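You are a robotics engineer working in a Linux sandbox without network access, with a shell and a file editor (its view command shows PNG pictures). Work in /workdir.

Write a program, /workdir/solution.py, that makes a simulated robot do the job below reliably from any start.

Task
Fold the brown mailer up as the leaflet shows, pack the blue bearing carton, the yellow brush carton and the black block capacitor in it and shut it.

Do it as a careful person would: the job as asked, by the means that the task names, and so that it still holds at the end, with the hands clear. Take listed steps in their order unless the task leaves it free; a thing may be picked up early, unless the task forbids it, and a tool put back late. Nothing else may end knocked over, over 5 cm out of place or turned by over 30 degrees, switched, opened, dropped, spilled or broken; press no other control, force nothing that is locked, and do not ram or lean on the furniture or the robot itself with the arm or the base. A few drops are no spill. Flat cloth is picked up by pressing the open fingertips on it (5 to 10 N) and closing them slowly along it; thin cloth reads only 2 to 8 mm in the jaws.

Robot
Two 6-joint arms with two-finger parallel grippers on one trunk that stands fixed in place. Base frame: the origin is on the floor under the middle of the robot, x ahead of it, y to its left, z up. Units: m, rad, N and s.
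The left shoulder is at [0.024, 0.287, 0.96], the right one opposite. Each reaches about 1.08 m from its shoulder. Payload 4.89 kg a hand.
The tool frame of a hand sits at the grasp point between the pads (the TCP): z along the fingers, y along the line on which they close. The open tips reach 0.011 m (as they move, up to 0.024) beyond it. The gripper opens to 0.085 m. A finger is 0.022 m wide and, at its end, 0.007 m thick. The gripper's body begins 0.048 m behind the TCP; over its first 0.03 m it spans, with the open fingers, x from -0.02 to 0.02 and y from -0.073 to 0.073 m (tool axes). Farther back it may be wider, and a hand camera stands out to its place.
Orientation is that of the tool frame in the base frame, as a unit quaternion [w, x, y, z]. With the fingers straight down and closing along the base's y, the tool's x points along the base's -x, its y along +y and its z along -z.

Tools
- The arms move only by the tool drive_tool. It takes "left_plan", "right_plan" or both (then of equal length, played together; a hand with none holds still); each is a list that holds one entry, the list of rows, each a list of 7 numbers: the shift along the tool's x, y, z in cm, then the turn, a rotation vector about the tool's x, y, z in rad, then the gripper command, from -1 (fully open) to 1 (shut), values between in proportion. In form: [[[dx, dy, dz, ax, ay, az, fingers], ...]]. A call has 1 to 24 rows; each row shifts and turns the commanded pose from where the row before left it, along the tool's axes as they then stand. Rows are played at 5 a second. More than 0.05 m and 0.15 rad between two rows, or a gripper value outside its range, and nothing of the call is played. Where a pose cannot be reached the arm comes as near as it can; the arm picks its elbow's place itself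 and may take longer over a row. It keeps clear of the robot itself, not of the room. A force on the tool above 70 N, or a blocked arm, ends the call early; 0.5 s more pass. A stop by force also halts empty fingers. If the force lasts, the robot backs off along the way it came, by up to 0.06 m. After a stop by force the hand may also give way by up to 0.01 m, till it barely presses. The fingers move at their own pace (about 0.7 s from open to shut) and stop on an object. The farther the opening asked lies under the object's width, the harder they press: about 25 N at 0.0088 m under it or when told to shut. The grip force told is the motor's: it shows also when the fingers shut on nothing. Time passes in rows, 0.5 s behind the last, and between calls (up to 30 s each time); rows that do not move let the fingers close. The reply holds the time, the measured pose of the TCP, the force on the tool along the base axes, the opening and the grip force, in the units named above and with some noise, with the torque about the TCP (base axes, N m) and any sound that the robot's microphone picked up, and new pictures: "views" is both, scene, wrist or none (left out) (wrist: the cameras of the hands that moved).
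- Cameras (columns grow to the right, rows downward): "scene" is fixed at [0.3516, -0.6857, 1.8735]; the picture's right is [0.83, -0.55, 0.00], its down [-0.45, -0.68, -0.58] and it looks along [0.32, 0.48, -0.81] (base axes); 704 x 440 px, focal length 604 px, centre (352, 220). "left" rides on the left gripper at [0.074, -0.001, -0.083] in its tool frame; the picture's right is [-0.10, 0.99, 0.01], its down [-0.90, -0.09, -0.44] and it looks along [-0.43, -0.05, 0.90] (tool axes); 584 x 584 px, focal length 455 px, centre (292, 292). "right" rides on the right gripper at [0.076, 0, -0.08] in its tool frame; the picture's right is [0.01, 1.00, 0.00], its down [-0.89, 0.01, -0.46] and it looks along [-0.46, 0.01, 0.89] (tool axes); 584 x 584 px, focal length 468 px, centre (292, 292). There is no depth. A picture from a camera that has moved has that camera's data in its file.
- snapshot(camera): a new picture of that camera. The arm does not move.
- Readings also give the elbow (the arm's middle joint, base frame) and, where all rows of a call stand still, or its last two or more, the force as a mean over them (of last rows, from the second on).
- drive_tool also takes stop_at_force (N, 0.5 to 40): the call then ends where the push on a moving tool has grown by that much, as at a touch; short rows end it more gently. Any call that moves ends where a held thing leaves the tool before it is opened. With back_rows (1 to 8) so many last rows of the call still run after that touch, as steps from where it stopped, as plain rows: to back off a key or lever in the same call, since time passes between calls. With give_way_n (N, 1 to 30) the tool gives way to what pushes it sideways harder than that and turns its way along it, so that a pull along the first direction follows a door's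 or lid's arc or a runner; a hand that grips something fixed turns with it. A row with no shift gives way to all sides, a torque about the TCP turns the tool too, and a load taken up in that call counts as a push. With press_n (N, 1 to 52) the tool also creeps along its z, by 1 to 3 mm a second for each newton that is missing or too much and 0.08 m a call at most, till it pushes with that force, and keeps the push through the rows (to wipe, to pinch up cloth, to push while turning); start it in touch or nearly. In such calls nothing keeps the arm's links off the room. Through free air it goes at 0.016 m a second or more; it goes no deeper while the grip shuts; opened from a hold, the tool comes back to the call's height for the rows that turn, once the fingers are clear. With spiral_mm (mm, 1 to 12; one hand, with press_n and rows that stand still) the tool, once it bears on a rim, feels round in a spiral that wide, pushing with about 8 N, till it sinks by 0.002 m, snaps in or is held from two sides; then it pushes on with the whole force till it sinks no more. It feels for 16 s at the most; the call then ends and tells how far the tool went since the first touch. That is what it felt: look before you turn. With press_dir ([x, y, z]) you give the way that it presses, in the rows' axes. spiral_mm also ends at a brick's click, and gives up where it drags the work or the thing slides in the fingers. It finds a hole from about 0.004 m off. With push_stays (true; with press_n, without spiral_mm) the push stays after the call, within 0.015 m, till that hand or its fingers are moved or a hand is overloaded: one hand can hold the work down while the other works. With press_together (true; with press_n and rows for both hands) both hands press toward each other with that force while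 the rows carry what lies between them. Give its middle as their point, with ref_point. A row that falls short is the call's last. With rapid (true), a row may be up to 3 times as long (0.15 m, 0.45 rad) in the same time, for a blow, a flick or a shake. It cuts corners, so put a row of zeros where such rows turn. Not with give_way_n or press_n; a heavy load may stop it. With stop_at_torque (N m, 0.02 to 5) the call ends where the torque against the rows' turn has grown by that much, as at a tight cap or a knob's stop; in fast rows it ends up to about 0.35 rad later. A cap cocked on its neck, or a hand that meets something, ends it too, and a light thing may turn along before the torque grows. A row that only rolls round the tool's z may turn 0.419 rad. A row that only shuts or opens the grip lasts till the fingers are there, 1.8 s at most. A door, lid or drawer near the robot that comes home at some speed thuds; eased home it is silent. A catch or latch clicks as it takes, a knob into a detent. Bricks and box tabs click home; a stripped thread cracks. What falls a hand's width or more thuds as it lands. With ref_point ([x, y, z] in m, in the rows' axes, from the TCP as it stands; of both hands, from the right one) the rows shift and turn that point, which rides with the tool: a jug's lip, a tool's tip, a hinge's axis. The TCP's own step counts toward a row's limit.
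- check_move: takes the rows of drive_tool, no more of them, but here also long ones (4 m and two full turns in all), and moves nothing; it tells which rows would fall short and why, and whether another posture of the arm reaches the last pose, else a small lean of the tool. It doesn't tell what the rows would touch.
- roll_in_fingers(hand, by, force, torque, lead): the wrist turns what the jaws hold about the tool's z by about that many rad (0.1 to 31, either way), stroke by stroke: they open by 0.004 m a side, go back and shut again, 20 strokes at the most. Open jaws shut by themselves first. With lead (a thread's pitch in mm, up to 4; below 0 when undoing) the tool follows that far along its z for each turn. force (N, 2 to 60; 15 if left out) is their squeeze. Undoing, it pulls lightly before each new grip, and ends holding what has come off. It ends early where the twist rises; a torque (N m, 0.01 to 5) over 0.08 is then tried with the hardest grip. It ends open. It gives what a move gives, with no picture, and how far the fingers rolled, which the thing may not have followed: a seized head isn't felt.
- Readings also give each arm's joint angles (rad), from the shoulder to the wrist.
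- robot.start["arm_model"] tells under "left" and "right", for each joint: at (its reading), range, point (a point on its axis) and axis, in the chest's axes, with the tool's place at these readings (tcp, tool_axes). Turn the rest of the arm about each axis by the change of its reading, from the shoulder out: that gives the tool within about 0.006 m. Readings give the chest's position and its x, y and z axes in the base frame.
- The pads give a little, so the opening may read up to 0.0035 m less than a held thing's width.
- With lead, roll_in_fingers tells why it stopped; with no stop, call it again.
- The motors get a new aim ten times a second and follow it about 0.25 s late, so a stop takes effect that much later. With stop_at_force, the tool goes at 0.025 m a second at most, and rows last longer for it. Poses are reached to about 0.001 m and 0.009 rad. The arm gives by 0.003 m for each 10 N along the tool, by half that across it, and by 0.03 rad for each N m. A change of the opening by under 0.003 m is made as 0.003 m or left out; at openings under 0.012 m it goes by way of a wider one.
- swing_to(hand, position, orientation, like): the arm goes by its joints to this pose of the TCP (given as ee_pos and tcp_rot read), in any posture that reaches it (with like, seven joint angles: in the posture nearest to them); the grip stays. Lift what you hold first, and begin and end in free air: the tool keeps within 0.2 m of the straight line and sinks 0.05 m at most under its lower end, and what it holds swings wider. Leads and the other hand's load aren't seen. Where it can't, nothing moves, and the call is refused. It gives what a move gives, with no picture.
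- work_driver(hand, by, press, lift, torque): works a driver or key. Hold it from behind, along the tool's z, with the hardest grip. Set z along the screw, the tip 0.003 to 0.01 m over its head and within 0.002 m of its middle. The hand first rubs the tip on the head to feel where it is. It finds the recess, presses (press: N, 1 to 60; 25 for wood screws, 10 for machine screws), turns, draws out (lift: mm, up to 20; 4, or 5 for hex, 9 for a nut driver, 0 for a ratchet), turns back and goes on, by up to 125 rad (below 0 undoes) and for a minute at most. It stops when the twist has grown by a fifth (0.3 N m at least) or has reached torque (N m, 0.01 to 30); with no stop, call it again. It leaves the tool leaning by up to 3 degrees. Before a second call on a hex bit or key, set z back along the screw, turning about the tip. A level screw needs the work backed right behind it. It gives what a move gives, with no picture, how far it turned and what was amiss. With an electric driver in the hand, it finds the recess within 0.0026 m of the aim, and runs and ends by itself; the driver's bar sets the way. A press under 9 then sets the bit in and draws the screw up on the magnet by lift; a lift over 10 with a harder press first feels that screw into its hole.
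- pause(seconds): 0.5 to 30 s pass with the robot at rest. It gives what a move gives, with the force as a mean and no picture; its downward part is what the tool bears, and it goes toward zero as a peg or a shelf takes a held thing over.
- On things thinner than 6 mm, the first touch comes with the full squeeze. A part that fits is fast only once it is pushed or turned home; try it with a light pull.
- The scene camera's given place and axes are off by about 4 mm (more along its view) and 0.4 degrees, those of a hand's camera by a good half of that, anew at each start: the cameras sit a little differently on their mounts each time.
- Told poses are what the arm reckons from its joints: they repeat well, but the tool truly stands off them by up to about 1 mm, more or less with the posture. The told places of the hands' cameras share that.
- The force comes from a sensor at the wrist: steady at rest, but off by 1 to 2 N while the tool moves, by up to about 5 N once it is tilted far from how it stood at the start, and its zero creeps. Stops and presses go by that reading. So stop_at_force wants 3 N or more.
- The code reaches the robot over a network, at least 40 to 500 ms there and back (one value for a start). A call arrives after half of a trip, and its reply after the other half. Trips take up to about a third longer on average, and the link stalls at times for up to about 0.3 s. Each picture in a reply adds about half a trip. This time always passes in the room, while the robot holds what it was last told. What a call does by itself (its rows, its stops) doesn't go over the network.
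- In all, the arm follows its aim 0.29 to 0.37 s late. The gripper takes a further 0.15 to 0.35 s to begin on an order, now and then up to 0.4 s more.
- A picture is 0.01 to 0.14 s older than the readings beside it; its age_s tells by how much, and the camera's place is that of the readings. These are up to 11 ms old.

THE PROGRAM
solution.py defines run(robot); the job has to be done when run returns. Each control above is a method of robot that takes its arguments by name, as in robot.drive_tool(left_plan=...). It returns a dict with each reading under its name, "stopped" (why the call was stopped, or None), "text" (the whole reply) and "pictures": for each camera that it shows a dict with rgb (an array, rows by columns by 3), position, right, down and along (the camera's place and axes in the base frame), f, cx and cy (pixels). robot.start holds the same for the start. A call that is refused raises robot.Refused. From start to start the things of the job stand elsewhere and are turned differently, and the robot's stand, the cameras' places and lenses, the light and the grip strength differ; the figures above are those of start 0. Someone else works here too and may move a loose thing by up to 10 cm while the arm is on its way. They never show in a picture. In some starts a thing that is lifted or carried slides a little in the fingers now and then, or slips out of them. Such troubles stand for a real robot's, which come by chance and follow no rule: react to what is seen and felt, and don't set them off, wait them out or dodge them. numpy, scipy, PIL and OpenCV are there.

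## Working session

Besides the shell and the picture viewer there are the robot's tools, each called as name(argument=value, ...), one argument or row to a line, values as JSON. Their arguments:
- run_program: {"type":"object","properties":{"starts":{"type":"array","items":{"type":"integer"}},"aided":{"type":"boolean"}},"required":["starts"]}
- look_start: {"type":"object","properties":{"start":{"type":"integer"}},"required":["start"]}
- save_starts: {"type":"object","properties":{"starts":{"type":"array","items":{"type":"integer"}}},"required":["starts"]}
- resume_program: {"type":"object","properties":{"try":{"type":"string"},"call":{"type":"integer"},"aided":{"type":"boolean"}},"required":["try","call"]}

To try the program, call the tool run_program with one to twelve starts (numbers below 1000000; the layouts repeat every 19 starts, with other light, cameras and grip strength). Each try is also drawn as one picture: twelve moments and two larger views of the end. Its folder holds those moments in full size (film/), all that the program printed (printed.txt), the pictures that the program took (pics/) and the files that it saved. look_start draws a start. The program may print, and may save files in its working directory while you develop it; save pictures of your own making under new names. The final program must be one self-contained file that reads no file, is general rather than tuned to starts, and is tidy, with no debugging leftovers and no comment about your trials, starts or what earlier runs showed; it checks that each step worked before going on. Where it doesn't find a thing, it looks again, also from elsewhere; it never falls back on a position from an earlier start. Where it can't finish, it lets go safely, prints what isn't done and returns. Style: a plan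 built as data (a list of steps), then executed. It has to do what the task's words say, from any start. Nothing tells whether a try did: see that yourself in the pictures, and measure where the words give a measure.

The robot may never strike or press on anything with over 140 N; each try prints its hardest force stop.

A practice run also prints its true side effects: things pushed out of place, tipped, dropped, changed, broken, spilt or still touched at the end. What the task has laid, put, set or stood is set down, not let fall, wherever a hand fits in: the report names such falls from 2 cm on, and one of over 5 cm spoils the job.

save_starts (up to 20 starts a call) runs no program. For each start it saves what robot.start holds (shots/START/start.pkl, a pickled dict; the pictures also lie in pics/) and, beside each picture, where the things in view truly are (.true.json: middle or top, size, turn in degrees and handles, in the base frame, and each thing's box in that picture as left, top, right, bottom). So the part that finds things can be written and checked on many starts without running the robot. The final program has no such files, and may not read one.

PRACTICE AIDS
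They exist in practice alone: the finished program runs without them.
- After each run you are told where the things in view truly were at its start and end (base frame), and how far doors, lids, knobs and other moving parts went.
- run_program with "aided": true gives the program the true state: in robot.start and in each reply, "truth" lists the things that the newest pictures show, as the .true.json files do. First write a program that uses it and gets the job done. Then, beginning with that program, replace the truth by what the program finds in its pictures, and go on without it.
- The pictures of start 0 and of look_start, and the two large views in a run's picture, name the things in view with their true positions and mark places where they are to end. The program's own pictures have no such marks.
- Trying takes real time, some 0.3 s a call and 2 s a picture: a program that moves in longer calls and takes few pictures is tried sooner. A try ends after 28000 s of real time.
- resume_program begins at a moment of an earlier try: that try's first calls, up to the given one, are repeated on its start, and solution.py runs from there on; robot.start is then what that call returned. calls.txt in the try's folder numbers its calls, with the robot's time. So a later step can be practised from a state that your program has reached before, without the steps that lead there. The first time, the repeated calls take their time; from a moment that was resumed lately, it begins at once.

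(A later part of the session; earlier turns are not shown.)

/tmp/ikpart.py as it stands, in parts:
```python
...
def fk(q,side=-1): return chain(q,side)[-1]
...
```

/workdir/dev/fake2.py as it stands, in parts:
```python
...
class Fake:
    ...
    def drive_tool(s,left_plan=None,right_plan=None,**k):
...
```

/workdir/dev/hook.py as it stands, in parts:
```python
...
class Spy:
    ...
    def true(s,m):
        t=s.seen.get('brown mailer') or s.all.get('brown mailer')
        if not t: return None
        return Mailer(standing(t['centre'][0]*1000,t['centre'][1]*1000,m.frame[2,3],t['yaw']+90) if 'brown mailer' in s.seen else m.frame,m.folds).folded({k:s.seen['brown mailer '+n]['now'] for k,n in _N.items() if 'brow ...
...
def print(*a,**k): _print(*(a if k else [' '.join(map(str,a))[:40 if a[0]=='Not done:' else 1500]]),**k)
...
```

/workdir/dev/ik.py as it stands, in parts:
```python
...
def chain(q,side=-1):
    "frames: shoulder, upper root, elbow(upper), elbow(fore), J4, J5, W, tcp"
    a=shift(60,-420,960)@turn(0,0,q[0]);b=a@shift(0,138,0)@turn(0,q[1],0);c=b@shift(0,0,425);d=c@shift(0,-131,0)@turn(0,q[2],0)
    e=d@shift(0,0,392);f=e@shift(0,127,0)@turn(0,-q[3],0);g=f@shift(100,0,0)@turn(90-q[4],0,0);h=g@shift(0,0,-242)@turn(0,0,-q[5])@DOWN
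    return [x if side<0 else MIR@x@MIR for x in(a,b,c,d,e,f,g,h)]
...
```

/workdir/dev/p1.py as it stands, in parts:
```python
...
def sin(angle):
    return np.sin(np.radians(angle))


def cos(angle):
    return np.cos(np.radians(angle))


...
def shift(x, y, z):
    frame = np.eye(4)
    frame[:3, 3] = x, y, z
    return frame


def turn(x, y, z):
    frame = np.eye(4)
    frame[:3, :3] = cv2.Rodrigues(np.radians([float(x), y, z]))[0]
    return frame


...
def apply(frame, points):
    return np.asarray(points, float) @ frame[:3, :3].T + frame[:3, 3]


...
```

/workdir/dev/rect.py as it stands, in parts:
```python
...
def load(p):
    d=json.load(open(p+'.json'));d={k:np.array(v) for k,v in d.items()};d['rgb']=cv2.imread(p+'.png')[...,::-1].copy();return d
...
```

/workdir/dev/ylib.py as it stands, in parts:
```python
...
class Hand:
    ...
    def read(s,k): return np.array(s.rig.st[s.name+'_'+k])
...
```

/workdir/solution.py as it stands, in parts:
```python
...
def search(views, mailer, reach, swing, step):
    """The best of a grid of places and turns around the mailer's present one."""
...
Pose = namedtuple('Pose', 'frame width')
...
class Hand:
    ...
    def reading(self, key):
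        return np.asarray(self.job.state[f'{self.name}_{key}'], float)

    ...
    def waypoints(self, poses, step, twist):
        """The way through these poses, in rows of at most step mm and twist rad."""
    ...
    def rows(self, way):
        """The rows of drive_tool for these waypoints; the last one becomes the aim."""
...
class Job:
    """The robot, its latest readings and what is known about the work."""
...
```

View /tmp/a.png

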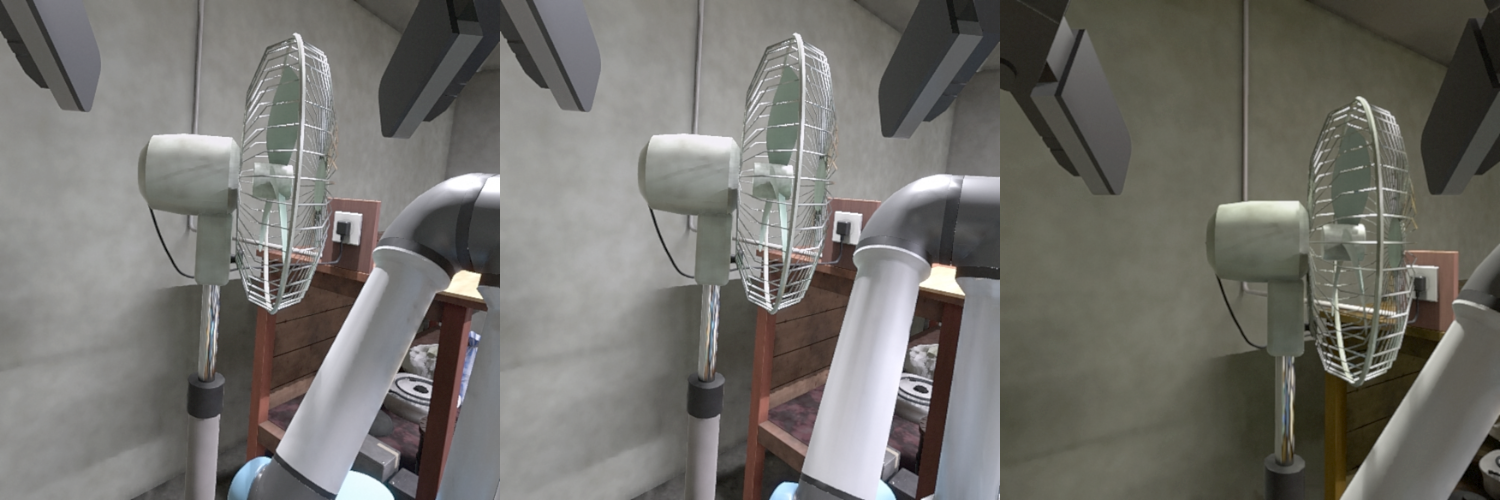

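```bash
cd /workdir; cat > dev/fanfit.py <<'E'
import sys;sys.path.insert(0,'/workdir/dev')
from ik import *
np.set_printoptions(precision=1,suppress=True,linewidth=220)
def fan(p,dz=0):
    x,y,zc,R,yaw,tilt=p
    F=shift(x,y,zc+dz)@turn(0,0,yaw)@turn(0,tilt,0)@shift(0,-R,0);I=inv(F)
    def sd(q):
        q=apply(I,q);a=np.maximum(-q[:,0],q[:,0]-120);r=np.hypot(q[:,1],q[:,2])-R
        return np.hypot(np.maximum(a,0),np.maximum(r,0))+np.minimum(np.maximum(a,r),0)
    return sd
t=np.radians(np.arange(0,360,5))
def fore(r0):
    P=[np.c_[r*np.cos(t),r*np.sin(t),t*0+z] for z in range(60,340,4) for r in[r0-(r0-42)*(z-60)/280]]
    for a in range(0,90,3): P.append(np.c_[r0*np.cos(t),58-(58+r0*np.sin(t))*cos(a),60-(60+r0*np.sin(t))*sin(a)])
    return np.vstack(P)
def clr(sd,q,P): return sd(apply(chain([*q,0,90,0])[3],P)).min()
def tip(x,y,z): return np.c_[x+np.linspace(-10.4,10.4,43),np.zeros(43)+y+2.8-2,np.zeros(43)+z]
D={9:([(140,-502,1400),(100,-472,1400),(70,-457,1400),(140,-508,1350),(100,-480,1350),(70,-462,1350),(40,-485,1350),(140,-530,1300),(100,-501,1300),(70,-480,1300),(40,-498,1300)],
      [(20.1,-11.8,142.1),(.1,-9.8,140.6),(-15.1,-8.8,140.1),(-30.1,-8.7,140),(-45,-8.3,139.5),(-59.9,-8.6,139.6),(35.6,-16.3,159)]),
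   3:([(100,-506,1400),(70,-485,1400),(100,-510,1350),(70,-487,1350),(100,-527,1300),(70,-504,1300),(40,-484,1300)],[(-3.9,-15.7,159),(6.6,-18.3,159.1),(6,-19.6,147)])}
def res(p,s,r0):
    sd=fan(p);P=fore(r0);return [sd(tip(*x)).min() for x in D[s][0]]+[clr(sd,q,P) for q in D[s][1]]
f=lambda x:np.r_[res(x[:6],9,x[6]),res([x[7],x[8],x[2]-14,x[3],x[4]+2,x[5]],3,x[6])]
r=least_squares(f,[68,-457,1406,235,-37,5,53,0,-445],diff_step=None,loss='soft_l1');x=r.x;print(x,r.fun)
F9,F3=x[:6],[x[7],x[8],x[2]-14,x[3],x[4]+2,x[5]];P=fore(x[6])
if __name__=='__main__':
  J=np.array([-14,-10,-8,-6,-5,-4,-3,-2,-1,0,1,2,4,6,10]);print('    ',J*1.)
  for p in(F9,F3):
    for j1 in(-50,-35,-20,-5,10,25,40): print(f'{j1:4}',np.array([clr(fan(p),(j1,j,157),P) for j in J]))
E
python3 dev/fanfit.py
```

```text
[  67.3 -455.9 1400.1  231.5  -35.6   -1.9   53.8   11.2 -451.5] [ -0.5   0.6  -0.1   0.6  -0.2   0.2  -1.1   0.8   0.4  -0.5  -7.1   0.4   1.7   0.7  -0.6  -5.6 -11.8   3.4  -1.1  -0.1  -1.3   1.   -0.7   1.2   0.8   3.4  -1.   -3.8]
     [-14. -10.  -8.  -6.  -5.  -4.  -3.  -2.  -1.   0.   1.   2.   4.   6.  10.]
 -50 [ 33.7  19.5  11.9   4.2   0.6  -2.6  -5.4  -8.8 -11.5 -14.6 -17.  -19.5 -24.2 -27.2 -32. ]
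 -35 [ 32.2  19.   12.    4.8   1.6  -1.5  -3.6  -6.5  -8.2  -9.9 -11.5 -12.5 -13.  -12.3 -10.7]
 -20 [28.9 16.8 10.6  4.4  1.2 -1.1 -2.7 -4.5 -5.1 -5.6 -5.9 -5.4 -2.2  1.8 10. ]
  -5 [23.6 13.1  7.8  2.3  0.  -0.9 -1.5 -2.4 -2.7 -2.4 -1.2  0.7  6.8 13.9 28.4]
  10 [16.4  7.7  3.2 -0.  -1.5 -2.  -1.8 -1.2 -0.3  0.9  3.   6.1 13.8 23.  43. ]
  25 [ 7.2  1.  -2.3 -3.  -2.6 -3.  -2.6 -0.9  1.2  3.1  6.4 10.3 19.4 29.5 52.4]
  40 [-3.3 -7.3 -8.1 -6.6 -6.6 -4.5 -3.3 -1.3  1.5  4.5  8.8 13.4 23.5 34.6 58.6]
 -50 [ 36.   24.7  19.6  15.8  14.   12.2  10.4   8.7   6.9   5.3   3.6   1.9  -1.4  -4.5 -10.4]
 -35 [26.1 15.8 12.8 11.6 11.4 11.2 11.1 11.  10.9 10.8 10.7 10.7 10.7 10.8 11.3]
 -20 [13.8  5.8  4.7  6.   7.5  9.  10.6 12.2 13.8 15.4 17.1 18.7 22.1 25.5 32.6]
  -5 [-0.2 -3.4 -3.4 -0.4  2.3  5.5  8.8 12.  15.3 18.6 21.9 25.1 31.7 38.4 51.8]
  10 [-11.5 -12.7 -10.9  -6.7  -3.4   0.6   5.3  10.1  14.9  19.6  24.4  29.2  38.8  48.3  67.4]
  25 [-24.4 -21.4 -18.1 -12.9  -9.2  -4.8   0.1   6.1  12.1  18.1  24.1  30.1  42.2  54.2  78. ]
  40 [-38.1 -31.7 -25.9 -19.5 -15.1 -10.5  -5.8  -0.4   6.2  12.9  19.8  26.6  40.5  54.3  81.7]
```

```bash
cd /workdir && cat > dev/x_pass.py <<'E'

def run(robot):
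    np.set_printoptions(precision=1,suppress=True,linewidth=200)
    job=Job(robot);L,R=job.hands
    def drive(h,poses,step=40):
        way=h.waypoints(poses,step,.14);n=0
        for i in range(0,len(way),24):
            job.state=robot.drive_tool(**{h.name+'_plan':[h.rows(way[i:i+24])]});t=job.state['text']
            m=re.search(r'leant on something, up to (\d+)',t);n=max(n,int(m[1]) if m else 0)
            if job.state['stopped'] or 'short by' in t:
                h.aim=Pose(h.frame,h.aim.width);print('!',re.findall(r'blocked|\(row.*',t),now());return n or 99
        return n
    def now(): return np.degrees(R.reading('joint angles'))[[0,1,3,4,5,6]]
    def to(a,b,c,n=1):
        q=np.array([a,b,c,b+c,90,0]);return drive(R,[Pose(fk(x),85) for x in np.linspace(now(),q,n+1)[1:]])
    for J4,off in((158,0),(158,12),(158,-12)):
        print('off',off,to(-25,-16,150,8),to(-25,-10,J4,4));out=[];way=[]
        for j2 in [*np.arange(-9,3,.5),4,6,8]:
            j1=np.interp(j2,(-7,-4.5,-3,-2,0,4),(-25,-12+off,-3+off,10+off,20,25));way.append((j1,j2,J4))
            n=to(j1,j2,J4)
            if n: out.append((float(j2),n))
            if n>25: break
        print('  ',now(),out,max(to(*q) for q in way[::-1]))
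        if not out: break
E
cat dev/p[1-5].py /tmp/ikpart.py dev/x_pass.py > solution.py; python3 - <<'E'
import json
for s in (9,1016,3,1010):
    print(s,[t.get('foot_top_z') for t in json.load(open(f'/workdir/shots/{s}/pics/000_scene.true.json'))['things'] if t['name']=='brown mailer'])
E
```

```text
9 [[0.738, 0.741]]
1016 [[0.738, 0.741]]
3 [[0.724, 0.727]]
1010 [[0.724, 0.727]]
```

run_program(
  starts=[9,3],
  aided=true,
)

```text
start 9: the program ran to its end; ended at 57 s after 58 calls; force stops 0; side effects: none; picture: runs/060_start9/film.png
truly, at the start (base frame, m): brown mailer middle [0.753, 0.157, 0.74], turned -95.0 degrees; blue bearing carton middle [0.787, -0.146, 0.755], turned -163.0 degrees; brown mailer inside top [0.757, 0.156, 0.741], turned -95.0 degrees; yellow brush carton middle [0.866, -0.109, 0.754], turned -5.0 degrees; black block capacitor middle [0.965, -0.091, 0.754], turned -59.0 degrees; brown mailer left front ear middle [0.687, 0.276, 0.74], turned to -0.0 degrees (shut 90.0, open 0.0); brown mailer front wall middle [0.676, 0.163, 0.74], turned to -0.0 degrees (shut 90.0, open 0.0); brown mailer left outer wall middle [0.764, 0.29, 0.74], turned to -0.0 degrees (shut 90.0, open 0.0); brown mailer left wall top middle [0.767, 0.329, 0.74], turned to -0.0 degrees (shut 90.0, open 0.0); brown mailer left inner wall middle [0.77, 0.367, 0.74], turned to -0.0 degrees (shut 90.0, open 0.0); brown mailer right front ear middle [0.668, 0.051, 0.74], turned to -0.0 degrees (shut 90.0, open 0.0); brown mailer left back ear middle [0.837, 0.263, 0.74], turned to 0.0 degrees (shut 90.0, open 0.0); brown mailer back wall middle [0.829, 0.15, 0.74], turned to -0.0 degrees (shut 90.0, open 0.0); brown mailer right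 outer wall middle [0.741, 0.023, 0.74], turned to -0.0 degrees (shut 90.0, open 0.0); brown mailer right wall top middle [0.738, -0.015, 0.74], turned to -0.0 degrees (shut 90.0, open 0.0); brown mailer right back ear middle [0.818, 0.038, 0.74], turned to 0.0 degrees (shut 90.0, open 0.0)
truly, at the end (base frame, m): brown mailer middle [0.753, 0.157, 0.74], turned -95.0 degrees; blue bearing carton middle [0.787, -0.146, 0.755], turned -163.0 degrees; brown mailer inside top [0.757, 0.156, 0.741], turned -95.0 degrees; yellow brush carton middle [0.866, -0.109, 0.754], turned -5.0 degrees; black block capacitor middle [0.965, -0.091, 0.754], turned -59.0 degrees; brown mailer left front ear middle [0.687, 0.276, 0.74], turned to -0.0 degrees (shut 90.0, open 0.0); brown mailer front wall middle [0.676, 0.163, 0.74], turned to -0.0 degrees (shut 90.0, open 0.0); brown mailer left outer wall middle [0.764, 0.29, 0.74], turned to -0.0 degrees (shut 90.0, open 0.0); brown mailer left wall top middle [0.767, 0.329, 0.74], turned to -0.0 degrees (shut 90.0, open 0.0); brown mailer left inner wall middle [0.77, 0.367, 0.74], turned to -0.0 degrees (shut 90.0, open 0.0); brown mailer right front ear middle [0.668, 0.051, 0.74], turned to -0.0 degrees (shut 90.0, open 0.0); brown mailer left back ear middle [0.837, 0.263, 0.74], turned to 0.0 degrees (shut 90.0, open 0.0); brown mailer back wall middle [0.829, 0.15, 0.74], turned to -0.0 degrees (shut 90.0, open 0.0); brown mailer right outer wall middle [0.741, 0.023, 0.74], turned to -0.0 degrees (shut 90.0, open 0.0); brown mailer right wall top middle [0.738, -0.015, 0.74], turned to -0.0 degrees (shut 90.0, open 0.0); brown mailer right back ear middle [0.818, 0.038, 0.74], turned to 0.0 degrees (shut 90.0, open 0.0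)
truly, parts that move: brown mailer left front ear turns from 90 (shut) to 0 (open) degrees: -0 at the start, -0 to -0 on the way, -0 at the end; brown mailer front wall turns from 90 (shut) to 0 (open) degrees: -0 at the start, -0 to -0 on the way, -0 at the end; brown mailer left outer wall turns from 90 (shut) to 0 (open) degrees: -0 at the start, -0 to -0 on the way, -0 at the end; brown mailer left wall top turns from 90 (shut) to 0 (open) degrees: -0 at the start, -0 to -0 on the way, -0 at the end; brown mailer left inner wall turns from 90 (shut) to 0 (open) degrees: -0 at the start, -0 to -0 on the way, -0 at the end; brown mailer right front ear turns from 90 (shut) to 0 (open) degrees: -0 at the start, -0 to -0 on the way, -0 at the end; brown mailer left back ear turns from 90 (shut) to 0 (open) degrees: 0 at the start, 0 to 0 on the way, 0 at the end; brown mailer back wall turns from 90 (shut) to 0 (open) degrees: -0 at the start, -0 to -0 on the way, -0 at the end
off 0 0 0
! ['blocked'] [-17.   -5.6 158.3 152.8  89.8  -0.1]
   [-14.7  -5.2 158.1 153.1  89.9   0.1] [(-5.5, 25), (-5.0, 54)] 65
off 12 0 0
! ['blocked'] [-14.9  -5.8 158.1 152.2  89.5  -0.6]
   [ -9.9  -5.5 158.1 152.9  90.1   0.1] [(-6.0, 7), (-5.5, 44)] 57
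off -12 0 0
   [-24.4  -5.3 158.  152.8  89.9   0. ] [(-5.5, 7), (-5.0, 50)] 38

start 3: the program ran to its end; ended at 79 s after 70 calls; force stops 0; side effects: none; picture: runs/060_start3/film.png
truly, at the start (base frame, m): brown mailer middle [0.705, 0.18, 0.726], turned -73.0 degrees; blue bearing carton middle [0.687, -0.148, 0.741], turned 148.0 degrees; brown mailer inside top [0.709, 0.181, 0.727], turned -73.0 degrees; yellow brush carton middle [0.778, -0.133, 0.742], turned 162.0 degrees; black block capacitor middle [0.871, -0.127, 0.742], turned 0.0 degrees; brown mailer left front ear middle [0.6, 0.266, 0.726], turned to -0.0 degrees (shut 90.0, open 0.0); brown mailer front wall middle [0.632, 0.157, 0.726], turned to -0.0 degrees (shut 90.0, open 0.0); brown mailer left outer wall middle [0.665, 0.308, 0.726], turned to -0.0 degrees (shut 90.0, open 0.0); brown mailer left wall top middle [0.654, 0.345, 0.726], turned to -0.0 degrees (shut 90.0, open 0.0); brown mailer left inner wall middle [0.643, 0.381, 0.726], turned to -0.0 degrees (shut 90.0, open 0.0); brown mailer right front ear middle [0.667, 0.05, 0.726], turned to -0.0 degrees (shut 90.0, open 0.0); brown mailer left back ear middle [0.743, 0.31, 0.726], turned to 0.0 degrees (shut 90.0, open 0.0); brown mailer back wall middle [0.779, 0.203, 0.726], turned to -0.0 degrees (shut 90.0, open 0.0); brown mailer right outer wall middle [0.745, 0.052, 0.726], turned to -0.0 degrees (shut 90.0, open 0.0); brown mailer left lid wing middle [0.816, 0.332, 0.726], turned to 0.0 degrees (shut 90.0, open 0.0); brown mailer right wall top middle [0.756, 0.015, 0.726], turned to -0.0 degrees (shut 90.0, open 0.0)
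truly, at the end (base frame, m): brown mailer middle [0.705, 0.18, 0.726], turned -73.0 degrees; blue bearing carton middle [0.687, -0.148, 0.741], turned 148.0 degrees; brown mailer inside top [0.709, 0.181, 0.727], turned -73.0 degrees; yellow brush carton middle [0.778, -0.133, 0.742], turned 162.0 degrees; black block capacitor middle [0.871, -0.127, 0.742], turned 0.0 degrees; brown mailer left front ear middle [0.6, 0.266, 0.726], turned to -0.0 degrees (shut 90.0, open 0.0); brown mailer front wall middle [0.632, 0.157, 0.726], turned to -0.0 degrees (shut 90.0, open 0.0); brown mailer left outer wall middle [0.665, 0.308, 0.726], turned to -0.0 degrees (shut 90.0, open 0.0); brown mailer left wall top middle [0.654, 0.345, 0.726], turned to -0.0 degrees (shut 90.0, open 0.0); brown mailer left inner wall middle [0.643, 0.381, 0.726], turned to -0.0 degrees (shut 90.0, open 0.0); brown mailer right front ear middle [0.667, 0.05, 0.726], turned to -0.0 degrees (shut 90.0, open 0.0); brown mailer left back ear middle [0.743, 0.31, 0.726], turned to 0.0 degrees (shut 90.0, open 0.0); brown mailer back wall middle [0.779, 0.203, 0.726], turned to -0.0 degrees (shut 90.0, open 0.0); brown mailer right outer wall middle [0.745, 0.052, 0.726], turned to -0.0 degrees (shut 90.0, open 0.0); brown mailer left lid wing middle [0.816, 0.332, 0.726], turned to 0.0 degrees (shut 90.0, open 0.0); brown mailer right wall top middle [0.756, 0.015, 0.726], turned to -0.0 degrees (shut 90.0, open 0.0)
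truly, parts that move: brown mailer left front ear turns from 90 (shut) to 0 (open) degrees: -0 at the start, -0 to -0 on the way, -0 at the end; brown mailer front wall turns from 90 (shut) to 0 (open) degrees: -0 at the start, -0 to -0 on the way, -0 at the end; brown mailer left outer wall turns from 90 (shut) to 0 (open) degrees: -0 at the start, -0 to -0 on the way, -0 at the end; brown mailer left wall top turns from 90 (shut) to 0 (open) degrees: -0 at the start, -0 to -0 on the way, -0 at the end; brown mailer left inner wall turns from 90 (shut) to 0 (open) degrees: -0 at the start, -0 to -0 on the way, -0 at the end; brown mailer right front ear turns from 90 (shut) to 0 (open) degrees: -0 at the start, -0 to -0 on the way, -0 at the end; brown mailer left back ear turns from 90 (shut) to 0 (open) degrees: 0 at the start, 0 to 0 on the way, 0 at the end; brown mailer back wall turns from 90 (shut) to 0 (open) degrees: -0 at the start, -0 to -0 on the way, -0 at the end
off 0 0 0
! ['blocked'] [-16.3  -5.3 157.9 152.4  90.    0.2]
! ['blocked'] [-15.2  -5.1 157.9 152.6  90.   -0.2]
! ['blocked'] [-13.6  -4.8 157.8 152.7  90.1   0.1]
   [-15.2  -5.1 157.9 152.6  90.   -0.2] [(-5.5, 11), (-5.0, 23), (-4.5, 37)] 26
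off 12 0 0
! ['blocked'] [-16.   -5.  157.5 152.7  90.1   1.8]
   [-16.   -5.  157.5 152.7  90.1   1.8] [(-6.5, 9), (-6.0, 34)] 49
off -12 0 0
! ['blocked'] [ -3.8  -2.3 158.  155.7  90.3   0.3]
   [ -3.8  -2.3 158.  155.7  90.3   0.3] [(-2.5, 9), (-2.0, 43)] 37
```

```bash
cd /workdir && cat > dev/fanfit2.py <<'E'
import sys;sys.path.insert(0,'/workdir/dev')
from ik import *
np.set_printoptions(precision=1,suppress=True,linewidth=220)
def fan(p,ch=0):
    x,y,zc,R,yaw,tilt=p
    F=shift(x,y,zc)@turn(0,0,yaw)@turn(0,tilt,0)@shift(0,-R,0);I=inv(F)
    def sd(q):
        q=apply(I,q);a=np.maximum(-q[:,0],q[:,0]-150);r=np.hypot(q[:,1],q[:,2])-R
        return np.hypot(np.maximum(a,0),np.maximum(r,0))+np.minimum(np.maximum(a,r),0)
    return sd
t=np.radians(np.arange(0,360,6))
def fore(kind,r0,r1,b):
    z0=b if kind!='bend' else 60
    P=[np.c_[r*np.cos(t),r*np.sin(t),t*0+z] for z in np.linspace(z0,340,70) for r in[r0-(r0-r1)*(z-60)/280]];r=r0-(r0-r1)*(z0-60)/280
    for a in range(0,91,4):
        if kind=='bend': P.append(np.c_[r0*np.cos(t),58-(58+r0*np.sin(t))*cos(a),60-(60+r0*np.sin(t))*sin(a)])
        if kind=='caps': P.append(np.c_[r*np.cos(t)*cos(a),r*np.sin(t)*cos(a),t*0+z0-r*sin(a)])
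    return np.vstack(P)
def clr(sd,q,P): return sd(apply(chain([*q,0,90,0])[3],P)).min()
def tip(x,y,z): return np.c_[x+np.linspace(-10.4,10.4,43),np.zeros(43)+y+.8,np.zeros(43)+z]
D={9:([(140,-502,1400),(100,-472,1400),(70,-457,1400),(140,-508,1350),(100,-480,1350),(70,-462,1350),(40,-485,1350),(140,-530,1300),(100,-501,1300),(70,-480,1300),(40,-498,1300)],
      [(20.1,-11.8,142.1),(.1,-9.8,140.6),(-15.1,-8.8,140.1),(-30.1,-8.7,140),(-45,-8.3,139.5),(-59.9,-8.6,139.6),(35.6,-16.3,159),(-17,-5.6,158.3),(-9.9,-5.5,158.1),(-24.4,-5.3,158)]),
   3:([(100,-506,1400),(70,-485,1400),(100,-510,1350),(70,-487,1350),(100,-527,1300),(70,-504,1300),(40,-484,1300)],[(-3.9,-15.7,159),(6.6,-18.3,159.1),(6,-19.6,147),(-16.3,-5.3,157.9),(-13.6,-4.8,157.8),(-3.8,-2.3,158)])}
def res(p,s,P):
    sd=fan(p);return [sd(tip(*x)).min() for x in D[s][0]]+[clr(sd,q,P) for q in D[s][1]]
J=np.array([-14,-10,-8,-6,-4,-2,0,2,4,6,10])
for kind,b in(('bend',0),('caps',10),('cyl',10)):
    f=lambda x:np.r_[res(x[:6],9,fore(kind,*x[9:12])),res([x[6],x[7],x[2]-14,x[3],x[4]+x[8],x[5]],3,fore(kind,*x[9:12])),(x[8]-2)/2]
    r=least_squares(f,[68,-457,1406,235,-37,-5,0,-445,2,53,42,b],loss='soft_l1',max_nfev=40);x=r.x;print(kind,round(r.cost,1),x,'\n',r.fun)
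    P=fore(kind,*x[9:12])
    for p in(x[:6],[x[6],x[7],x[2]-14,x[3],x[4]+x[8],x[5]]):
        A=np.arange(-60,61,10);C=np.array([[clr(fan(p),(a,j,158),P) for j in J] for a in A]);print('   ',C.max(0),A[C.argmax(0)])
E
OMP_NUM_THREADS=1 python3 dev/fanfit2.py
```

```text
bend 22.3 [  63.3 -456.1 1389.7  212.4  -33.6   -6.7    9.  -451.5    0.7   60.8  -20.4    0. ] 
 [-0.8  2.1 -0.2 -0.  -0.1  0.7 -0.2  0.9  0.1 -0.2 -1.5  0.3  1.2  0.8  1.4 -0.8 -2.4  6.1 -1.3 -2.7 -1.3 -0.9  0.7 -1.4  0.9  0.   1.  -0.1  0.4  0.6 -1.6 -1.3 -1.2  3.7 -0.6]
    [51.2 28.5 16.4  4.5 -4.5 -5.7 -0.9  7.8 19.5 31.6 57.3] [-60 -60 -60 -60 -30  10  50  60  60  60  60]
    [43.5 24.8 17.1 11.2  5.5  5.  12.5 23.2 35.4 48.  74.9] [-60 -60 -60 -60 -60 -20  10  20  30  30  40]
caps 44.7 [  62.7 -455.  1397.9  235.9  -34.3   -2.5    8.5 -452.7    1.9   53.1   39.5   10.5] 
 [ -0.5   1.8  -0.8   0.2   0.4  -0.6  -4.3  -0.4   0.   -0.2  -9.4  -0.8   0.5   0.5  -0.1  -4.6 -10.6   1.8   2.6   0.9   2.2  -0.5   1.2  -1.1   2.   -1.2   1.3   1.5   4.5   0.1  -3.   -1.4  -2.5  -0.1  -0.1]
    [36.5 21.2 13.3  5.4 -0.9 -5.8 -7.5  1.1 13.2 26.8 54.4] [-60 -60 -50 -40 -30 -20  30  60  60  60  60]
    [44.5 32.4 26.6 20.8 14.9  9.5  7.9 19.6 33.5 47.8 76.4] [-60 -60 -60 -60 -60 -50 -10  40  50  50  50]
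cyl 39.7 [  65.8 -455.9 1400.3  235.   -34.8   -1.5   12.  -453.3    1.5   55.2   29.5   20.5] 
 [-0.8  1.  -0.1  0.2  0.1  0.  -2.3 -0.1  0.2 -0.1 -8.4 -0.5  0.9  0.2 -0.4 -4.3 -9.3  2.9  1.9  0.   1.5 -0.5  0.6 -0.9  1.7 -0.7  1.4  1.3  4.5 -0.  -2.4 -3.1 -3.8  0.5 -0.3]
    [39.1 22.6 13.9  5.2 -1.9 -7.4 -1.9  8.  19.8 32.4 57.9] [-60 -60 -50 -50 -30 -20  60  60  60  60  60]
    [44.3 30.5 23.8 17.7 11.6  5.4 12.2 24.7 37.7 50.9 77.6] [-60 -60 -60 -60 -60 -60  40  40  50  50  50]
```

```bash
cd /workdir && python3 - <<'E'
s=open('dev/x_pass.py').read()
s=s[:s.index("    for J4,off")]+'''    for J4,J1 in((157,(-42,-38,-25,-8,15)),(157,(-42,-42,-35,-20,5)),(157,(-35,-30,-20,0,15))):
        print('off',J1,to(J1[0],-16,150,8),to(J1[0],-10,J4,4));out=[];way=[]
        for j2 in [*np.arange(-8,3,.5),4,6,8]:
            j1=np.interp(j2,(-6,-4,-2,0,4),J1);way.append((j1,j2,J4))
            n=to(j1,j2,J4)
            if n: out.append((float(j2),n))
            if n>12: break
        print('  ',now(),out,max(to(*q) for q in way[-2::-1]))
'''
open('dev/x_pass.py','w').write(s)
import pickle,glob,numpy as np
for side in('left','right'):
    print(side,sorted((round(np.degrees(pickle.load(open(f,'rb'))[side+'_joint angles'][1])),int(f.split('/')[1])%19) for f in glob.glob('shots/*/start.pkl'))[:9])
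E
cat dev/p[1-5].py /tmp/ikpart.py dev/x_pass.py > solution.py
```

```text
left [(-1, 3), (3, 9), (5, 1), (8, 2), (8, 18), (9, 4), (9, 14), (10, 5), (10, 11)]
right [(-31, 3), (-31, 3), (-29, 9), (-18, 9), (-13, 13), (-10, 18), (-5, 1), (-5, 5), (-4, 5)]
```

run_program(
  starts=[3,9],
  aided=true,
)

```text
start 3: the program ran to its end; ended at 162 s after 153 calls; force stops 0; side effects: none; picture: runs/061_start3/film.png
truly, at the start (base frame, m): brown mailer middle [0.705, 0.18, 0.726], turned -73.0 degrees; blue bearing carton middle [0.687, -0.148, 0.741], turned 148.0 degrees; brown mailer inside top [0.709, 0.181, 0.727], turned -73.0 degrees; yellow brush carton middle [0.778, -0.133, 0.742], turned 162.0 degrees; black block capacitor middle [0.871, -0.127, 0.742], turned 0.0 degrees; brown mailer left front ear middle [0.6, 0.266, 0.726], turned to -0.0 degrees (shut 90.0, open 0.0); brown mailer front wall middle [0.632, 0.157, 0.726], turned to -0.0 degrees (shut 90.0, open 0.0); brown mailer left outer wall middle [0.665, 0.308, 0.726], turned to -0.0 degrees (shut 90.0, open 0.0); brown mailer left wall top middle [0.654, 0.345, 0.726], turned to -0.0 degrees (shut 90.0, open 0.0); brown mailer left inner wall middle [0.643, 0.381, 0.726], turned to -0.0 degrees (shut 90.0, open 0.0); brown mailer right front ear middle [0.667, 0.05, 0.726], turned to -0.0 degrees (shut 90.0, open 0.0); brown mailer left back ear middle [0.743, 0.31, 0.726], turned to 0.0 degrees (shut 90.0, open 0.0); brown mailer back wall middle [0.779, 0.203, 0.726], turned to -0.0 degrees (shut 90.0, open 0.0); brown mailer right outer wall middle [0.745, 0.052, 0.726], turned to -0.0 degrees (shut 90.0, open 0.0); brown mailer left lid wing middle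 [0.816, 0.332, 0.726], turned to 0.0 degrees (shut 90.0, open 0.0); brown mailer right wall top middle [0.756, 0.015, 0.726], turned to -0.0 degrees (shut 90.0, open 0.0)
truly, at the end (base frame, m): brown mailer middle [0.705, 0.18, 0.726], turned -73.0 degrees; blue bearing carton middle [0.687, -0.148, 0.741], turned 148.0 degrees; brown mailer inside top [0.709, 0.181, 0.727], turned -73.0 degrees; yellow brush carton middle [0.778, -0.133, 0.742], turned 162.0 degrees; black block capacitor middle [0.871, -0.127, 0.742], turned 0.0 degrees; brown mailer left front ear middle [0.6, 0.266, 0.726], turned to -0.0 degrees (shut 90.0, open 0.0); brown mailer front wall middle [0.632, 0.157, 0.726], turned to -0.0 degrees (shut 90.0, open 0.0); brown mailer left outer wall middle [0.665, 0.308, 0.726], turned to -0.0 degrees (shut 90.0, open 0.0); brown mailer left wall top middle [0.654, 0.345, 0.726], turned to -0.0 degrees (shut 90.0, open 0.0); brown mailer left inner wall middle [0.643, 0.381, 0.726], turned to -0.0 degrees (shut 90.0, open 0.0); brown mailer right front ear middle [0.667, 0.05, 0.726], turned to -0.0 degrees (shut 90.0, open 0.0); brown mailer left back ear middle [0.743, 0.31, 0.726], turned to 0.0 degrees (shut 90.0, open 0.0); brown mailer back wall middle [0.779, 0.203, 0.726], turned to -0.0 degrees (shut 90.0, open 0.0); brown mailer right outer wall middle [0.745, 0.052, 0.726], turned to -0.0 degrees (shut 90.0, open 0.0); brown mailer left lid wing middle [0.816, 0.332, 0.726], turned to 0.0 degrees (shut 90.0, open 0.0); brown mailer right wall top middle [0.756, 0.015, 0.726], turned to -0.0 degrees (shut 90.0, open 0.0)
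truly, parts that move: brown mailer left front ear turns from 90 (shut) to 0 (open) degrees: -0 at the start, -0 to -0 on the way, -0 at the end; brown mailer front wall turns from 90 (shut) to 0 (open) degrees: -0 at the start, -0 to -0 on the way, -0 at the end; brown mailer left outer wall turns from 90 (shut) to 0 (open) degrees: -0 at the start, -0 to -0 on the way, -0 at the end; brown mailer left wall top turns from 90 (shut) to 0 (open) degrees: -0 at the start, -0 to -0 on the way, -0 at the end; brown mailer left inner wall turns from 90 (shut) to 0 (open) degrees: -0 at the start, -0 to -0 on the way, -0 at the end; brown mailer right front ear turns from 90 (shut) to 0 (open) degrees: -0 at the start, -0 to -0 on the way, -0 at the end; brown mailer left back ear turns from 90 (shut) to 0 (open) degrees: 0 at the start, 0 to 0 on the way, 0 at the end; brown mailer back wall turns from 90 (shut) to 0 (open) degrees: -0 at the start, -0 to -0 on the way, -0 at the end
off (-42, -38, -25, -8, 15) 0 0
   [ 15.    7.9 157.1 165.1  89.8   0. ] [] 0
off (-42, -42, -35, -20, 5) 0 0
   [  5.    7.9 156.9 164.9  89.8  -0.1] [] 0
off (-35, -30, -20, 0, 15) 0 0
   [ 15.3   8.  156.8 164.8  90.    0.3] [] 0

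start 9: the program ran to its end; ended at 43 s after 43 calls; force stops 0; side effects: none; picture: runs/061_start9/film.png
truly, at the start (base frame, m): brown mailer middle [0.753, 0.157, 0.74], turned -95.0 degrees; blue bearing carton middle [0.787, -0.146, 0.755], turned -163.0 degrees; brown mailer inside top [0.757, 0.156, 0.741], turned -95.0 degrees; yellow brush carton middle [0.866, -0.109, 0.754], turned -5.0 degrees; black block capacitor middle [0.965, -0.091, 0.754], turned -59.0 degrees; brown mailer left front ear middle [0.687, 0.276, 0.74], turned to -0.0 degrees (shut 90.0, open 0.0); brown mailer front wall middle [0.676, 0.163, 0.74], turned to -0.0 degrees (shut 90.0, open 0.0); brown mailer left outer wall middle [0.764, 0.29, 0.74], turned to -0.0 degrees (shut 90.0, open 0.0); brown mailer left wall top middle [0.767, 0.329, 0.74], turned to -0.0 degrees (shut 90.0, open 0.0); brown mailer left inner wall middle [0.77, 0.367, 0.74], turned to -0.0 degrees (shut 90.0, open 0.0); brown mailer right front ear middle [0.668, 0.051, 0.74], turned to -0.0 degrees (shut 90.0, open 0.0); brown mailer left back ear middle [0.837, 0.263, 0.74], turned to 0.0 degrees (shut 90.0, open 0.0); brown mailer back wall middle [0.829, 0.15, 0.74], turned to -0.0 degrees (shut 90.0, open 0.0); brown mailer right outer wall middle [0.741, 0.023, 0.74], turned to -0.0 degrees (shut 90.0, open 0.0); brown mailer right wall top middle [0.738, -0.015, 0.74], turned to -0.0 degrees (shut 90.0, open 0.0); brown mailer right back ear middle [0.818, 0.038, 0.74], turned to 0.0 degrees (shut 90.0, open 0.0)
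truly, at the end (base frame, m): brown mailer middle [0.753, 0.157, 0.74], turned -95.0 degrees; blue bearing carton middle [0.787, -0.146, 0.755], turned -163.0 degrees; brown mailer inside top [0.757, 0.156, 0.741], turned -95.0 degrees; yellow brush carton middle [0.866, -0.109, 0.754], turned -5.0 degrees; black block capacitor middle [0.965, -0.091, 0.754], turned -59.0 degrees; brown mailer left front ear middle [0.687, 0.276, 0.74], turned to -0.0 degrees (shut 90.0, open 0.0); brown mailer front wall middle [0.676, 0.163, 0.74], turned to -0.0 degrees (shut 90.0, open 0.0); brown mailer left outer wall middle [0.764, 0.29, 0.74], turned to -0.0 degrees (shut 90.0, open 0.0); brown mailer left wall top middle [0.767, 0.329, 0.74], turned to -0.0 degrees (shut 90.0, open 0.0); brown mailer left inner wall middle [0.77, 0.367, 0.74], turned to -0.0 degrees (shut 90.0, open 0.0); brown mailer right front ear middle [0.668, 0.051, 0.74], turned to -0.0 degrees (shut 90.0, open 0.0); brown mailer left back ear middle [0.837, 0.263, 0.74], turned to 0.0 degrees (shut 90.0, open 0.0); brown mailer back wall middle [0.829, 0.15, 0.74], turned to -0.0 degrees (shut 90.0, open 0.0); brown mailer right outer wall middle [0.741, 0.023, 0.74], turned to -0.0 degrees (shut 90.0, open 0.0); brown mailer right wall top middle [0.738, -0.015, 0.74], turned to -0.0 degrees (shut 90.0, open 0.0); brown mailer right back ear middle [0.818, 0.038, 0.74], turned to 0.0 degrees (shut 90.0, open 0.0)
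truly, parts that move: brown mailer left front ear turns from 90 (shut) to 0 (open) degrees: -0 at the start, -0 to -0 on the way, -0 at the end; brown mailer front wall turns from 90 (shut) to 0 (open) degrees: -0 at the start, -0 to -0 on the way, -0 at the end; brown mailer left outer wall turns from 90 (shut) to 0 (open) degrees: -0 at the start, -0 to -0 on the way, -0 at the end; brown mailer left wall top turns from 90 (shut) to 0 (open) degrees: -0 at the start, -0 to -0 on the way, -0 at the end; brown mailer left inner wall turns from 90 (shut) to 0 (open) degrees: -0 at the start, -0 to -0 on the way, -0 at the end; brown mailer right front ear turns from 90 (shut) to 0 (open) degrees: -0 at the start, -0 to -0 on the way, -0 at the end; brown mailer left back ear turns from 90 (shut) to 0 (open) degrees: 0 at the start, 0 to 0 on the way, 0 at the end; brown mailer back wall turns from 90 (shut) to 0 (open) degrees: -0 at the start, -0 to -0 on the way, -0 at the end
off (-42, -38, -25, -8, 15) 0 0
   [-40.3  -5.4 157.2 151.8  89.8  -0.2] [(-5.5, 8), (-5.0, 63)] 65
off (-42, -42, -35, -20, 5) 0 0
   [-42.2  -5.6 157.2 151.7  89.8   0.1] [(-5.5, 24)] 14
off (-35, -30, -20, 0, 15) 0 0
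   [-32.4  -5.4 157.1 151.9  90.    0.2] [(-5.0, 64)] 59
```

```bash
cd /workdir
cat dev/fake2.py; cat dev/ed.py; python3 -c "print([3002+k*19+l for k in range(10) for l in (3,9)], 3002%19)"
```

```text
# dry run of the parts for reach and arm clearance; prints only problems
exec(open('/workdir/dev/lib.py').read())
sys.path.insert(0,'/workdir/dev');import kin,model as M
class Fake:
    Refused=KeyError
    def __init__(s,n): s.start,s.th,s.m0=shot(n);s.th={**shot(n+1007 if n<12 else n+988)[1],**s.th};s.st=dict(s.start,text='',stopped=None);s.tab=kin.TAB[n];s.clear()
    def clear(s): s.m=dict(slack=9,sine=9,gap=9,ly=-9,elb=9,low=9,near={})
    def drive_tool(s,left_plan=None,right_plan=None,**k):
        for i in range(len((left_plan or right_plan)[0])):
            B={}
            for h,pl in(('left',left_plan),('right',right_plan)):
                p=np.array(s.st[h+'_ee_pos']);R=Rotation.from_quat(np.roll(s.st[h+'_tcp_rot'],-1)).as_matrix()
                if pl:
                    r=np.array(pl[0][i]);assert norm(r[:3])<=5 and norm(r[3:6])<=.15;p=p+R@r[:3]/100;R=R@Rotation.from_rotvec(r[3:6]).as_matrix()
                    s.st[h+'_ee_pos']=p;s.st[h+'_tcp_rot']=np.roll(Rotation.from_matrix(R).as_quat(),1);s.st[h+'_width']=(1-r[6])*.0425+.003
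                a=kin.arm(h,p,R);B[h]=kin.balls(h,p,R,min(85,s.st[h+'_width']*1000))
                s.m['slack']=min(s.m['slack'],a[0]);os.environ.get('V') and a[0]<.012 and print(h,p*1000,a[0]);s.m['sine']=min(s.m['sine'],a[1]);s.m['low']=min(s.m['low'],a[2][2][0][0]-.195+max(0,abs(a[2][2][0][1])-.25))
                if h=='right': s.m['elb']=min(s.m['elb'],a[2][0][0][0])
            s.m['gap']=min(s.m['gap'],kin.gap(B['left'],B['right']))
            b=B['left'];b=b[(b[:,2]-b[:,3]<1.08)&(b[:,0]+b[:,3]>(s.tab[0]-s.tab[2]*np.tan(np.radians(s.tab[1]))-80)/1000)]
            if len(b): s.m['ly']=max(s.m['ly'],(b[:,1]+b[:,3]-s.tab[2]/1000-.12*(b[:,2]-b[:,3]>.89)).max())
        return dict(s.st)
    def pause(s,seconds): return dict(s.st)
NS=eval(os.environ.get('NS','[i for i in range(19) if i not in(3,9)]'));logs=[]
Job.view=lambda *a:None;locate=lambda *a,**k:None;agreement=lambda *a:999;learn_tints=lambda *a:None
refine=track=lambda v,m,*a,**k:m;search=lambda *a:f.m0;offset_in_jaws=lambda *a:0;colour_of=lambda *a:None;fit_block=lambda v,s,c:find_thing(v,c);find_blocks=lambda v,c,fl,*a:[Block(fl@shift(0,dict(yellow=52,black=-52,blue=0)[c],0),1,1,1)]
find_table_edge=lambda *a:standing(f.tab[0],0,f.m0.frame[2,3],f.tab[1]);find_board_edge=lambda *a:f.tab[3]-100*sin(f.tab[1])
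def find_thing(v,c,*a):
    t=[t for n,t in f.th.items() if n.startswith(c) and 'size' in t][0];sz=np.array(t['size'])*1000
    return Block(standing(*np.array(t['centre'])*1000-(0,0,8),t['yaw']+90*(sz[0]<sz[1])),sz[:2].max(),sz[:2].min(),1)
if os.path.exists('/workdir/dev/fake_extra.py'): exec(open('/workdir/dev/fake_extra.py').read())
for n in NS:
    f=Fake(n);job=Job(f);logs.append([])
    for st in PLAN:
        st.action(job,*st.arguments);logs[-1].append(f.m);f.clear()
        if st.action is feel_table: job.mailer=f.m0
for i,st in enumerate(PLAN):
    o=''
    for k in('slack','sine','gap','ly','elb','low'):
        v=np.array([l[i][k] for l in logs]);j=v.argmax() if k=='ly' else v.argmin();o+=f' {k} {v[j]*1000:.0f}@{NS[j]}' if (v[j]>-.02 if k=='ly' else v[j]<dict(slack=.03,sine=.5,gap=.03,elb=.02,low=.02)[k]) else ''
    if o: print(i,st.text,o)
def ed(f,*pairs):
    f='/workdir/dev/'+f+'.py';s=open(f).read()
    for a,b in zip(pairs[::2],pairs[1::2]):
        assert a in s,a
        s=s.replace(a,b)
    open(f,'w').write(s)
def fn(f,name,new):
    "replace a top-level function"
    import re
    f='/workdir/dev/'+f+'.py';s=open(f).read();m=re.search(r'^def '+name+r'\(.*?(?=\n\n\n|\n*\Z)',s,re.S|re.M);assert m,name
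    open(f,'w').write(s[:m.start()]+new.strip('\n')+s[m.end():] if new else s[:m.start()]+s[m.end():].lstrip('\n'))
[3005, 3011, 3024, 3030, 3043, 3049, 3062, 3068, 3081, 3087, 3100, 3106, 3119, 3125, 3138, 3144, 3157, 3163, 3176, 3182] 0
```

save_starts(
  starts=[3005,3011,3024,3030,3043,3049,3062,3068,3081,3087,3100,3106,3119,3125,3138,3144,3157,3163,3176,3182],
)

```text
shots/3005: start.pkl, pics/000_scene.true.json, pics/000_right.true.json, pics/000_left.true.json
shots/3011: start.pkl, pics/000_scene.true.json, pics/000_right.true.json, pics/000_left.true.json
shots/3024: start.pkl, pics/000_scene.true.json, pics/000_right.true.json, pics/000_left.true.json
shots/3030: start.pkl, pics/000_scene.true.json, pics/000_right.true.json, pics/000_left.true.json
shots/3043: start.pkl, pics/000_scene.true.json, pics/000_right.true.json, pics/000_left.true.json
shots/3049: start.pkl, pics/000_scene.true.json, pics/000_right.true.json, pics/000_left.true.json
shots/3062: start.pkl, pics/000_scene.true.json, pics/000_right.true.json, pics/000_left.true.json
shots/3068: start.pkl, pics/000_scene.true.json, pics/000_right.true.json, pics/000_left.true.json
shots/3081: start.pkl, pics/000_scene.true.json, pics/000_right.true.json, pics/000_left.true.json
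shots/3087: start.pkl, pics/000_scene.true.json, pics/000_right.true.json, pics/000_left.true.json
shots/3100: start.pkl, pics/000_scene.true.json, pics/000_right.true.json, pics/000_left.true.json
shots/3106: start.pkl, pics/000_scene.true.json, pics/000_right.true.json, pics/000_left.true.json
shots/3119: start.pkl, pics/000_scene.true.json, pics/000_right.true.json, pics/000_left.true.json
shots/3125: start.pkl, pics/000_scene.true.json, pics/000_right.true.json, pics/000_left.true.json
shots/3138: start.pkl, pics/000_scene.true.json, pics/000_right.true.json, pics/000_left.true.json
shots/3144: start.pkl, pics/000_scene.true.json, pics/000_right.true.json, pics/000_left.true.json
shots/3157: start.pkl, pics/000_scene.true.json, pics/000_right.true.json, pics/000_left.true.json
shots/3163: start.pkl, pics/000_scene.true.json, pics/000_right.true.json, pics/000_left.true.json
shots/3176: start.pkl, pics/000_scene.true.json, pics/000_right.true.json, pics/000_left.true.json
shots/3182: start.pkl, pics/000_scene.true.json, pics/000_right.true.json, pics/000_left.true.json
```

```bash
cd /workdir && python3 - <<'E'
import pickle,glob,numpy as np
np.set_printoptions(precision=0,suppress=True)
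for l in (3,9):
  for k in range(10):
    n=3002+k*19+l;s=pickle.load(open(f'shots/{n}/start.pkl','rb'));print(n,l,np.degrees(s['right_joint angles'])[[0,1,3]],np.array(s['left_ee_pos'])*1000)
print(sorted((round(np.degrees(pickle.load(open(f,'rb'))['right_joint angles'][1]))) for f in glob.glob('shots/*/start.pkl') if int(f.split('/')[1])%19 not in(3,9)))
E
```

```text
3005 3 [-21. -31. 123.] [ 524.  198. 1000.]
3024 3 [-21. -31. 123.] [543. 285. 959.]
3043 3 [-21. -31. 123.] [ 643.  314. 1048.]
3062 3 [-21. -31. 123.] [ 516.  218. 1018.]
3081 3 [-21. -31. 123.] [ 706.  338. 1036.]
3100 3 [-21. -31. 123.] [681. 244. 988.]
3119 3 [-21. -31. 123.] [ 520.  209. 1060.]
3138 3 [-21. -31. 123.] [606. 260. 959.]
3157 3 [-21. -31. 123.] [676. 358. 982.]
3176 3 [-21. -31. 123.] [718. 252. 989.]
3011 9 [  1. -18. 132.] [ 616.  298. 1004.]
3030 9 [  1. -18. 132.] [601. 302. 988.]
3049 9 [ 20. -19. 115.] [ 610.  214. 1041.]
3068 9 [  1. -18. 132.] [ 642.  325. 1047.]
3087 9 [  1. -18. 132.] [ 586.  220. 1005.]
3106 9 [  1. -18. 132.] [613. 292. 996.]
3125 9 [  1. -18. 132.] [ 673.  363. 1013.]
3144 9 [  1. -18. 132.] [ 695.  360. 1051.]
3163 9 [  1. -18. 132.] [ 567.  191. 1033.]
3182 9 [  1. -19. 132.] [ 520.  210. 1073.]
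[-13, -10, -5, -5, -4, -4, -4, -4, -1, 0, 1, 2, 3, 3, 3, 4, 7, 8, 9, 9, 9, 10, 10, 12, 12, 12, 12, 12, 13, 13, 14, 17, 17, 23]
```

```bash
cd /workdir && rm -rf /tmp/dev_bak3 && cp -r dev /tmp/dev_bak3 && cat dev/lib.py | head -30; python3 - <<'E'
import pickle,numpy as np,json
np.set_printoptions(precision=0,suppress=True)
p=pickle.load(open('shots/9/start.pkl','rb'))['pictures']['scene']
def at(c,r,z):
    d=np.array(p['along'])+(c-p['cx'])/p['f']*np.array(p['right'])+(r-p['cy'])/p['f']*np.array(p['down']);o=np.array(p['position'])*1000
    return o+d*(z-o[2])/d[2]
for n,c,r,z in(('leaf bl',192,310,738),('leaf br',313,180,738),('leaf tl',80,157,990),('leaf tr',245,53,990),('leaf tl',80,157,950),('leaf tr',245,53,950),('board',358,194,747),('board',484,214,747),('board',484,184,747),('table back left',40,335,738),('table front left',440,439,738),('table fr',515,186,738)): print(n,at(c,r,z))
E
```

```text
import json,pickle,glob,sys,os
exec(''.join(open(f).read() for f in sorted(glob.glob('/workdir/dev/p[1-9].py'))))
np.set_printoptions(precision=2,suppress=True,linewidth=200)
STARTS=list(range(19))+list(range(1000,1019))
def shot(s):
    th={}
    for c in('left','right','scene'):
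        for t in json.load(open(f'/workdir/shots/{s}/pics/000_{c}.true.json'))['things']: th[t['name']]=t
    m=th['brown mailer']
    return pickle.load(open(f'/workdir/shots/{s}/start.pkl','rb')),th,Mailer(standing(m['centre'][0]*1000,m['centre'][1]*1000,(sum(m['foot_top_z'])+m['centre'][2])*1000/3-1.4,m['yaw']+90),FLAT)
def loadpic(p):
    d=json.load(open(p+'.json'));d['rgb']=cv2.imread(p+'.png')[...,::-1].copy();return d
def show(ims,cols,H=None):
    ims=[cv2.resize(i,(H,H),interpolation=cv2.INTER_AREA) if H else i for i in ims]
    while len(ims)%cols: ims.append(ims[0]*0)
    cv2.imwrite('/tmp/a.png',np.vstack([np.hstack(ims[i:i+cols]) for i in range(0,len(ims),cols)]))
def bgr(v): return np.ascontiguousarray((255*(v.raw[...,::-1]/255)**.7).astype(np.uint8))
def recs(pat,kind=None):
    for d in sorted(glob.glob('/workdir/runs/'+pat)):
        if not os.path.exists(d+'/rec.pkl'): continue
        for r in pickle.load(open(d+'/rec.pkl','rb'))['rec']:
            if kind in(None,r['kind']) and r['pics'][0].count('_')==2: r['dir']=d;r['id']=os.path.basename(d).replace('_start','/')+':'+r['pics'][0][:3];yield r
def views_of(r):
    cams={k:Camera(k) for k in r['cams']}
    for k,c in r['cams'].items(): vars(cams[k]).update(c)
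    fs=[f[:-4] for f in sorted(glob.glob(r['dir']+'/pics/*.png')) if '/000_' not in f]
    return [View(cams[p.split('_')[1]],loadpic(fs[int(p.split('_')[2])]),c) for p,c in zip(r['pics'],r['corners'])]
def draw(v,m,wire=False):
    im=bgr(v);o=outline_of(v,m);e=find_edges(v,o,5)
    if wire:
leaf bl [1041.  366.  738.]
leaf br [1088.  -50.  738.]
leaf tl [1206.  375.  990.]
leaf tr [1243.  -52.  990.]
leaf tl [1266.  341.  950.]
leaf tr [1307. -120.  950.]
board [972. -49. 747.]
board [ 726. -128.  747.]
board [ 766. -223.  747.]
table back left [1209.  536.  738.]
table front left [586. 356. 738.]
table fr [ 711. -264.  738.]
```

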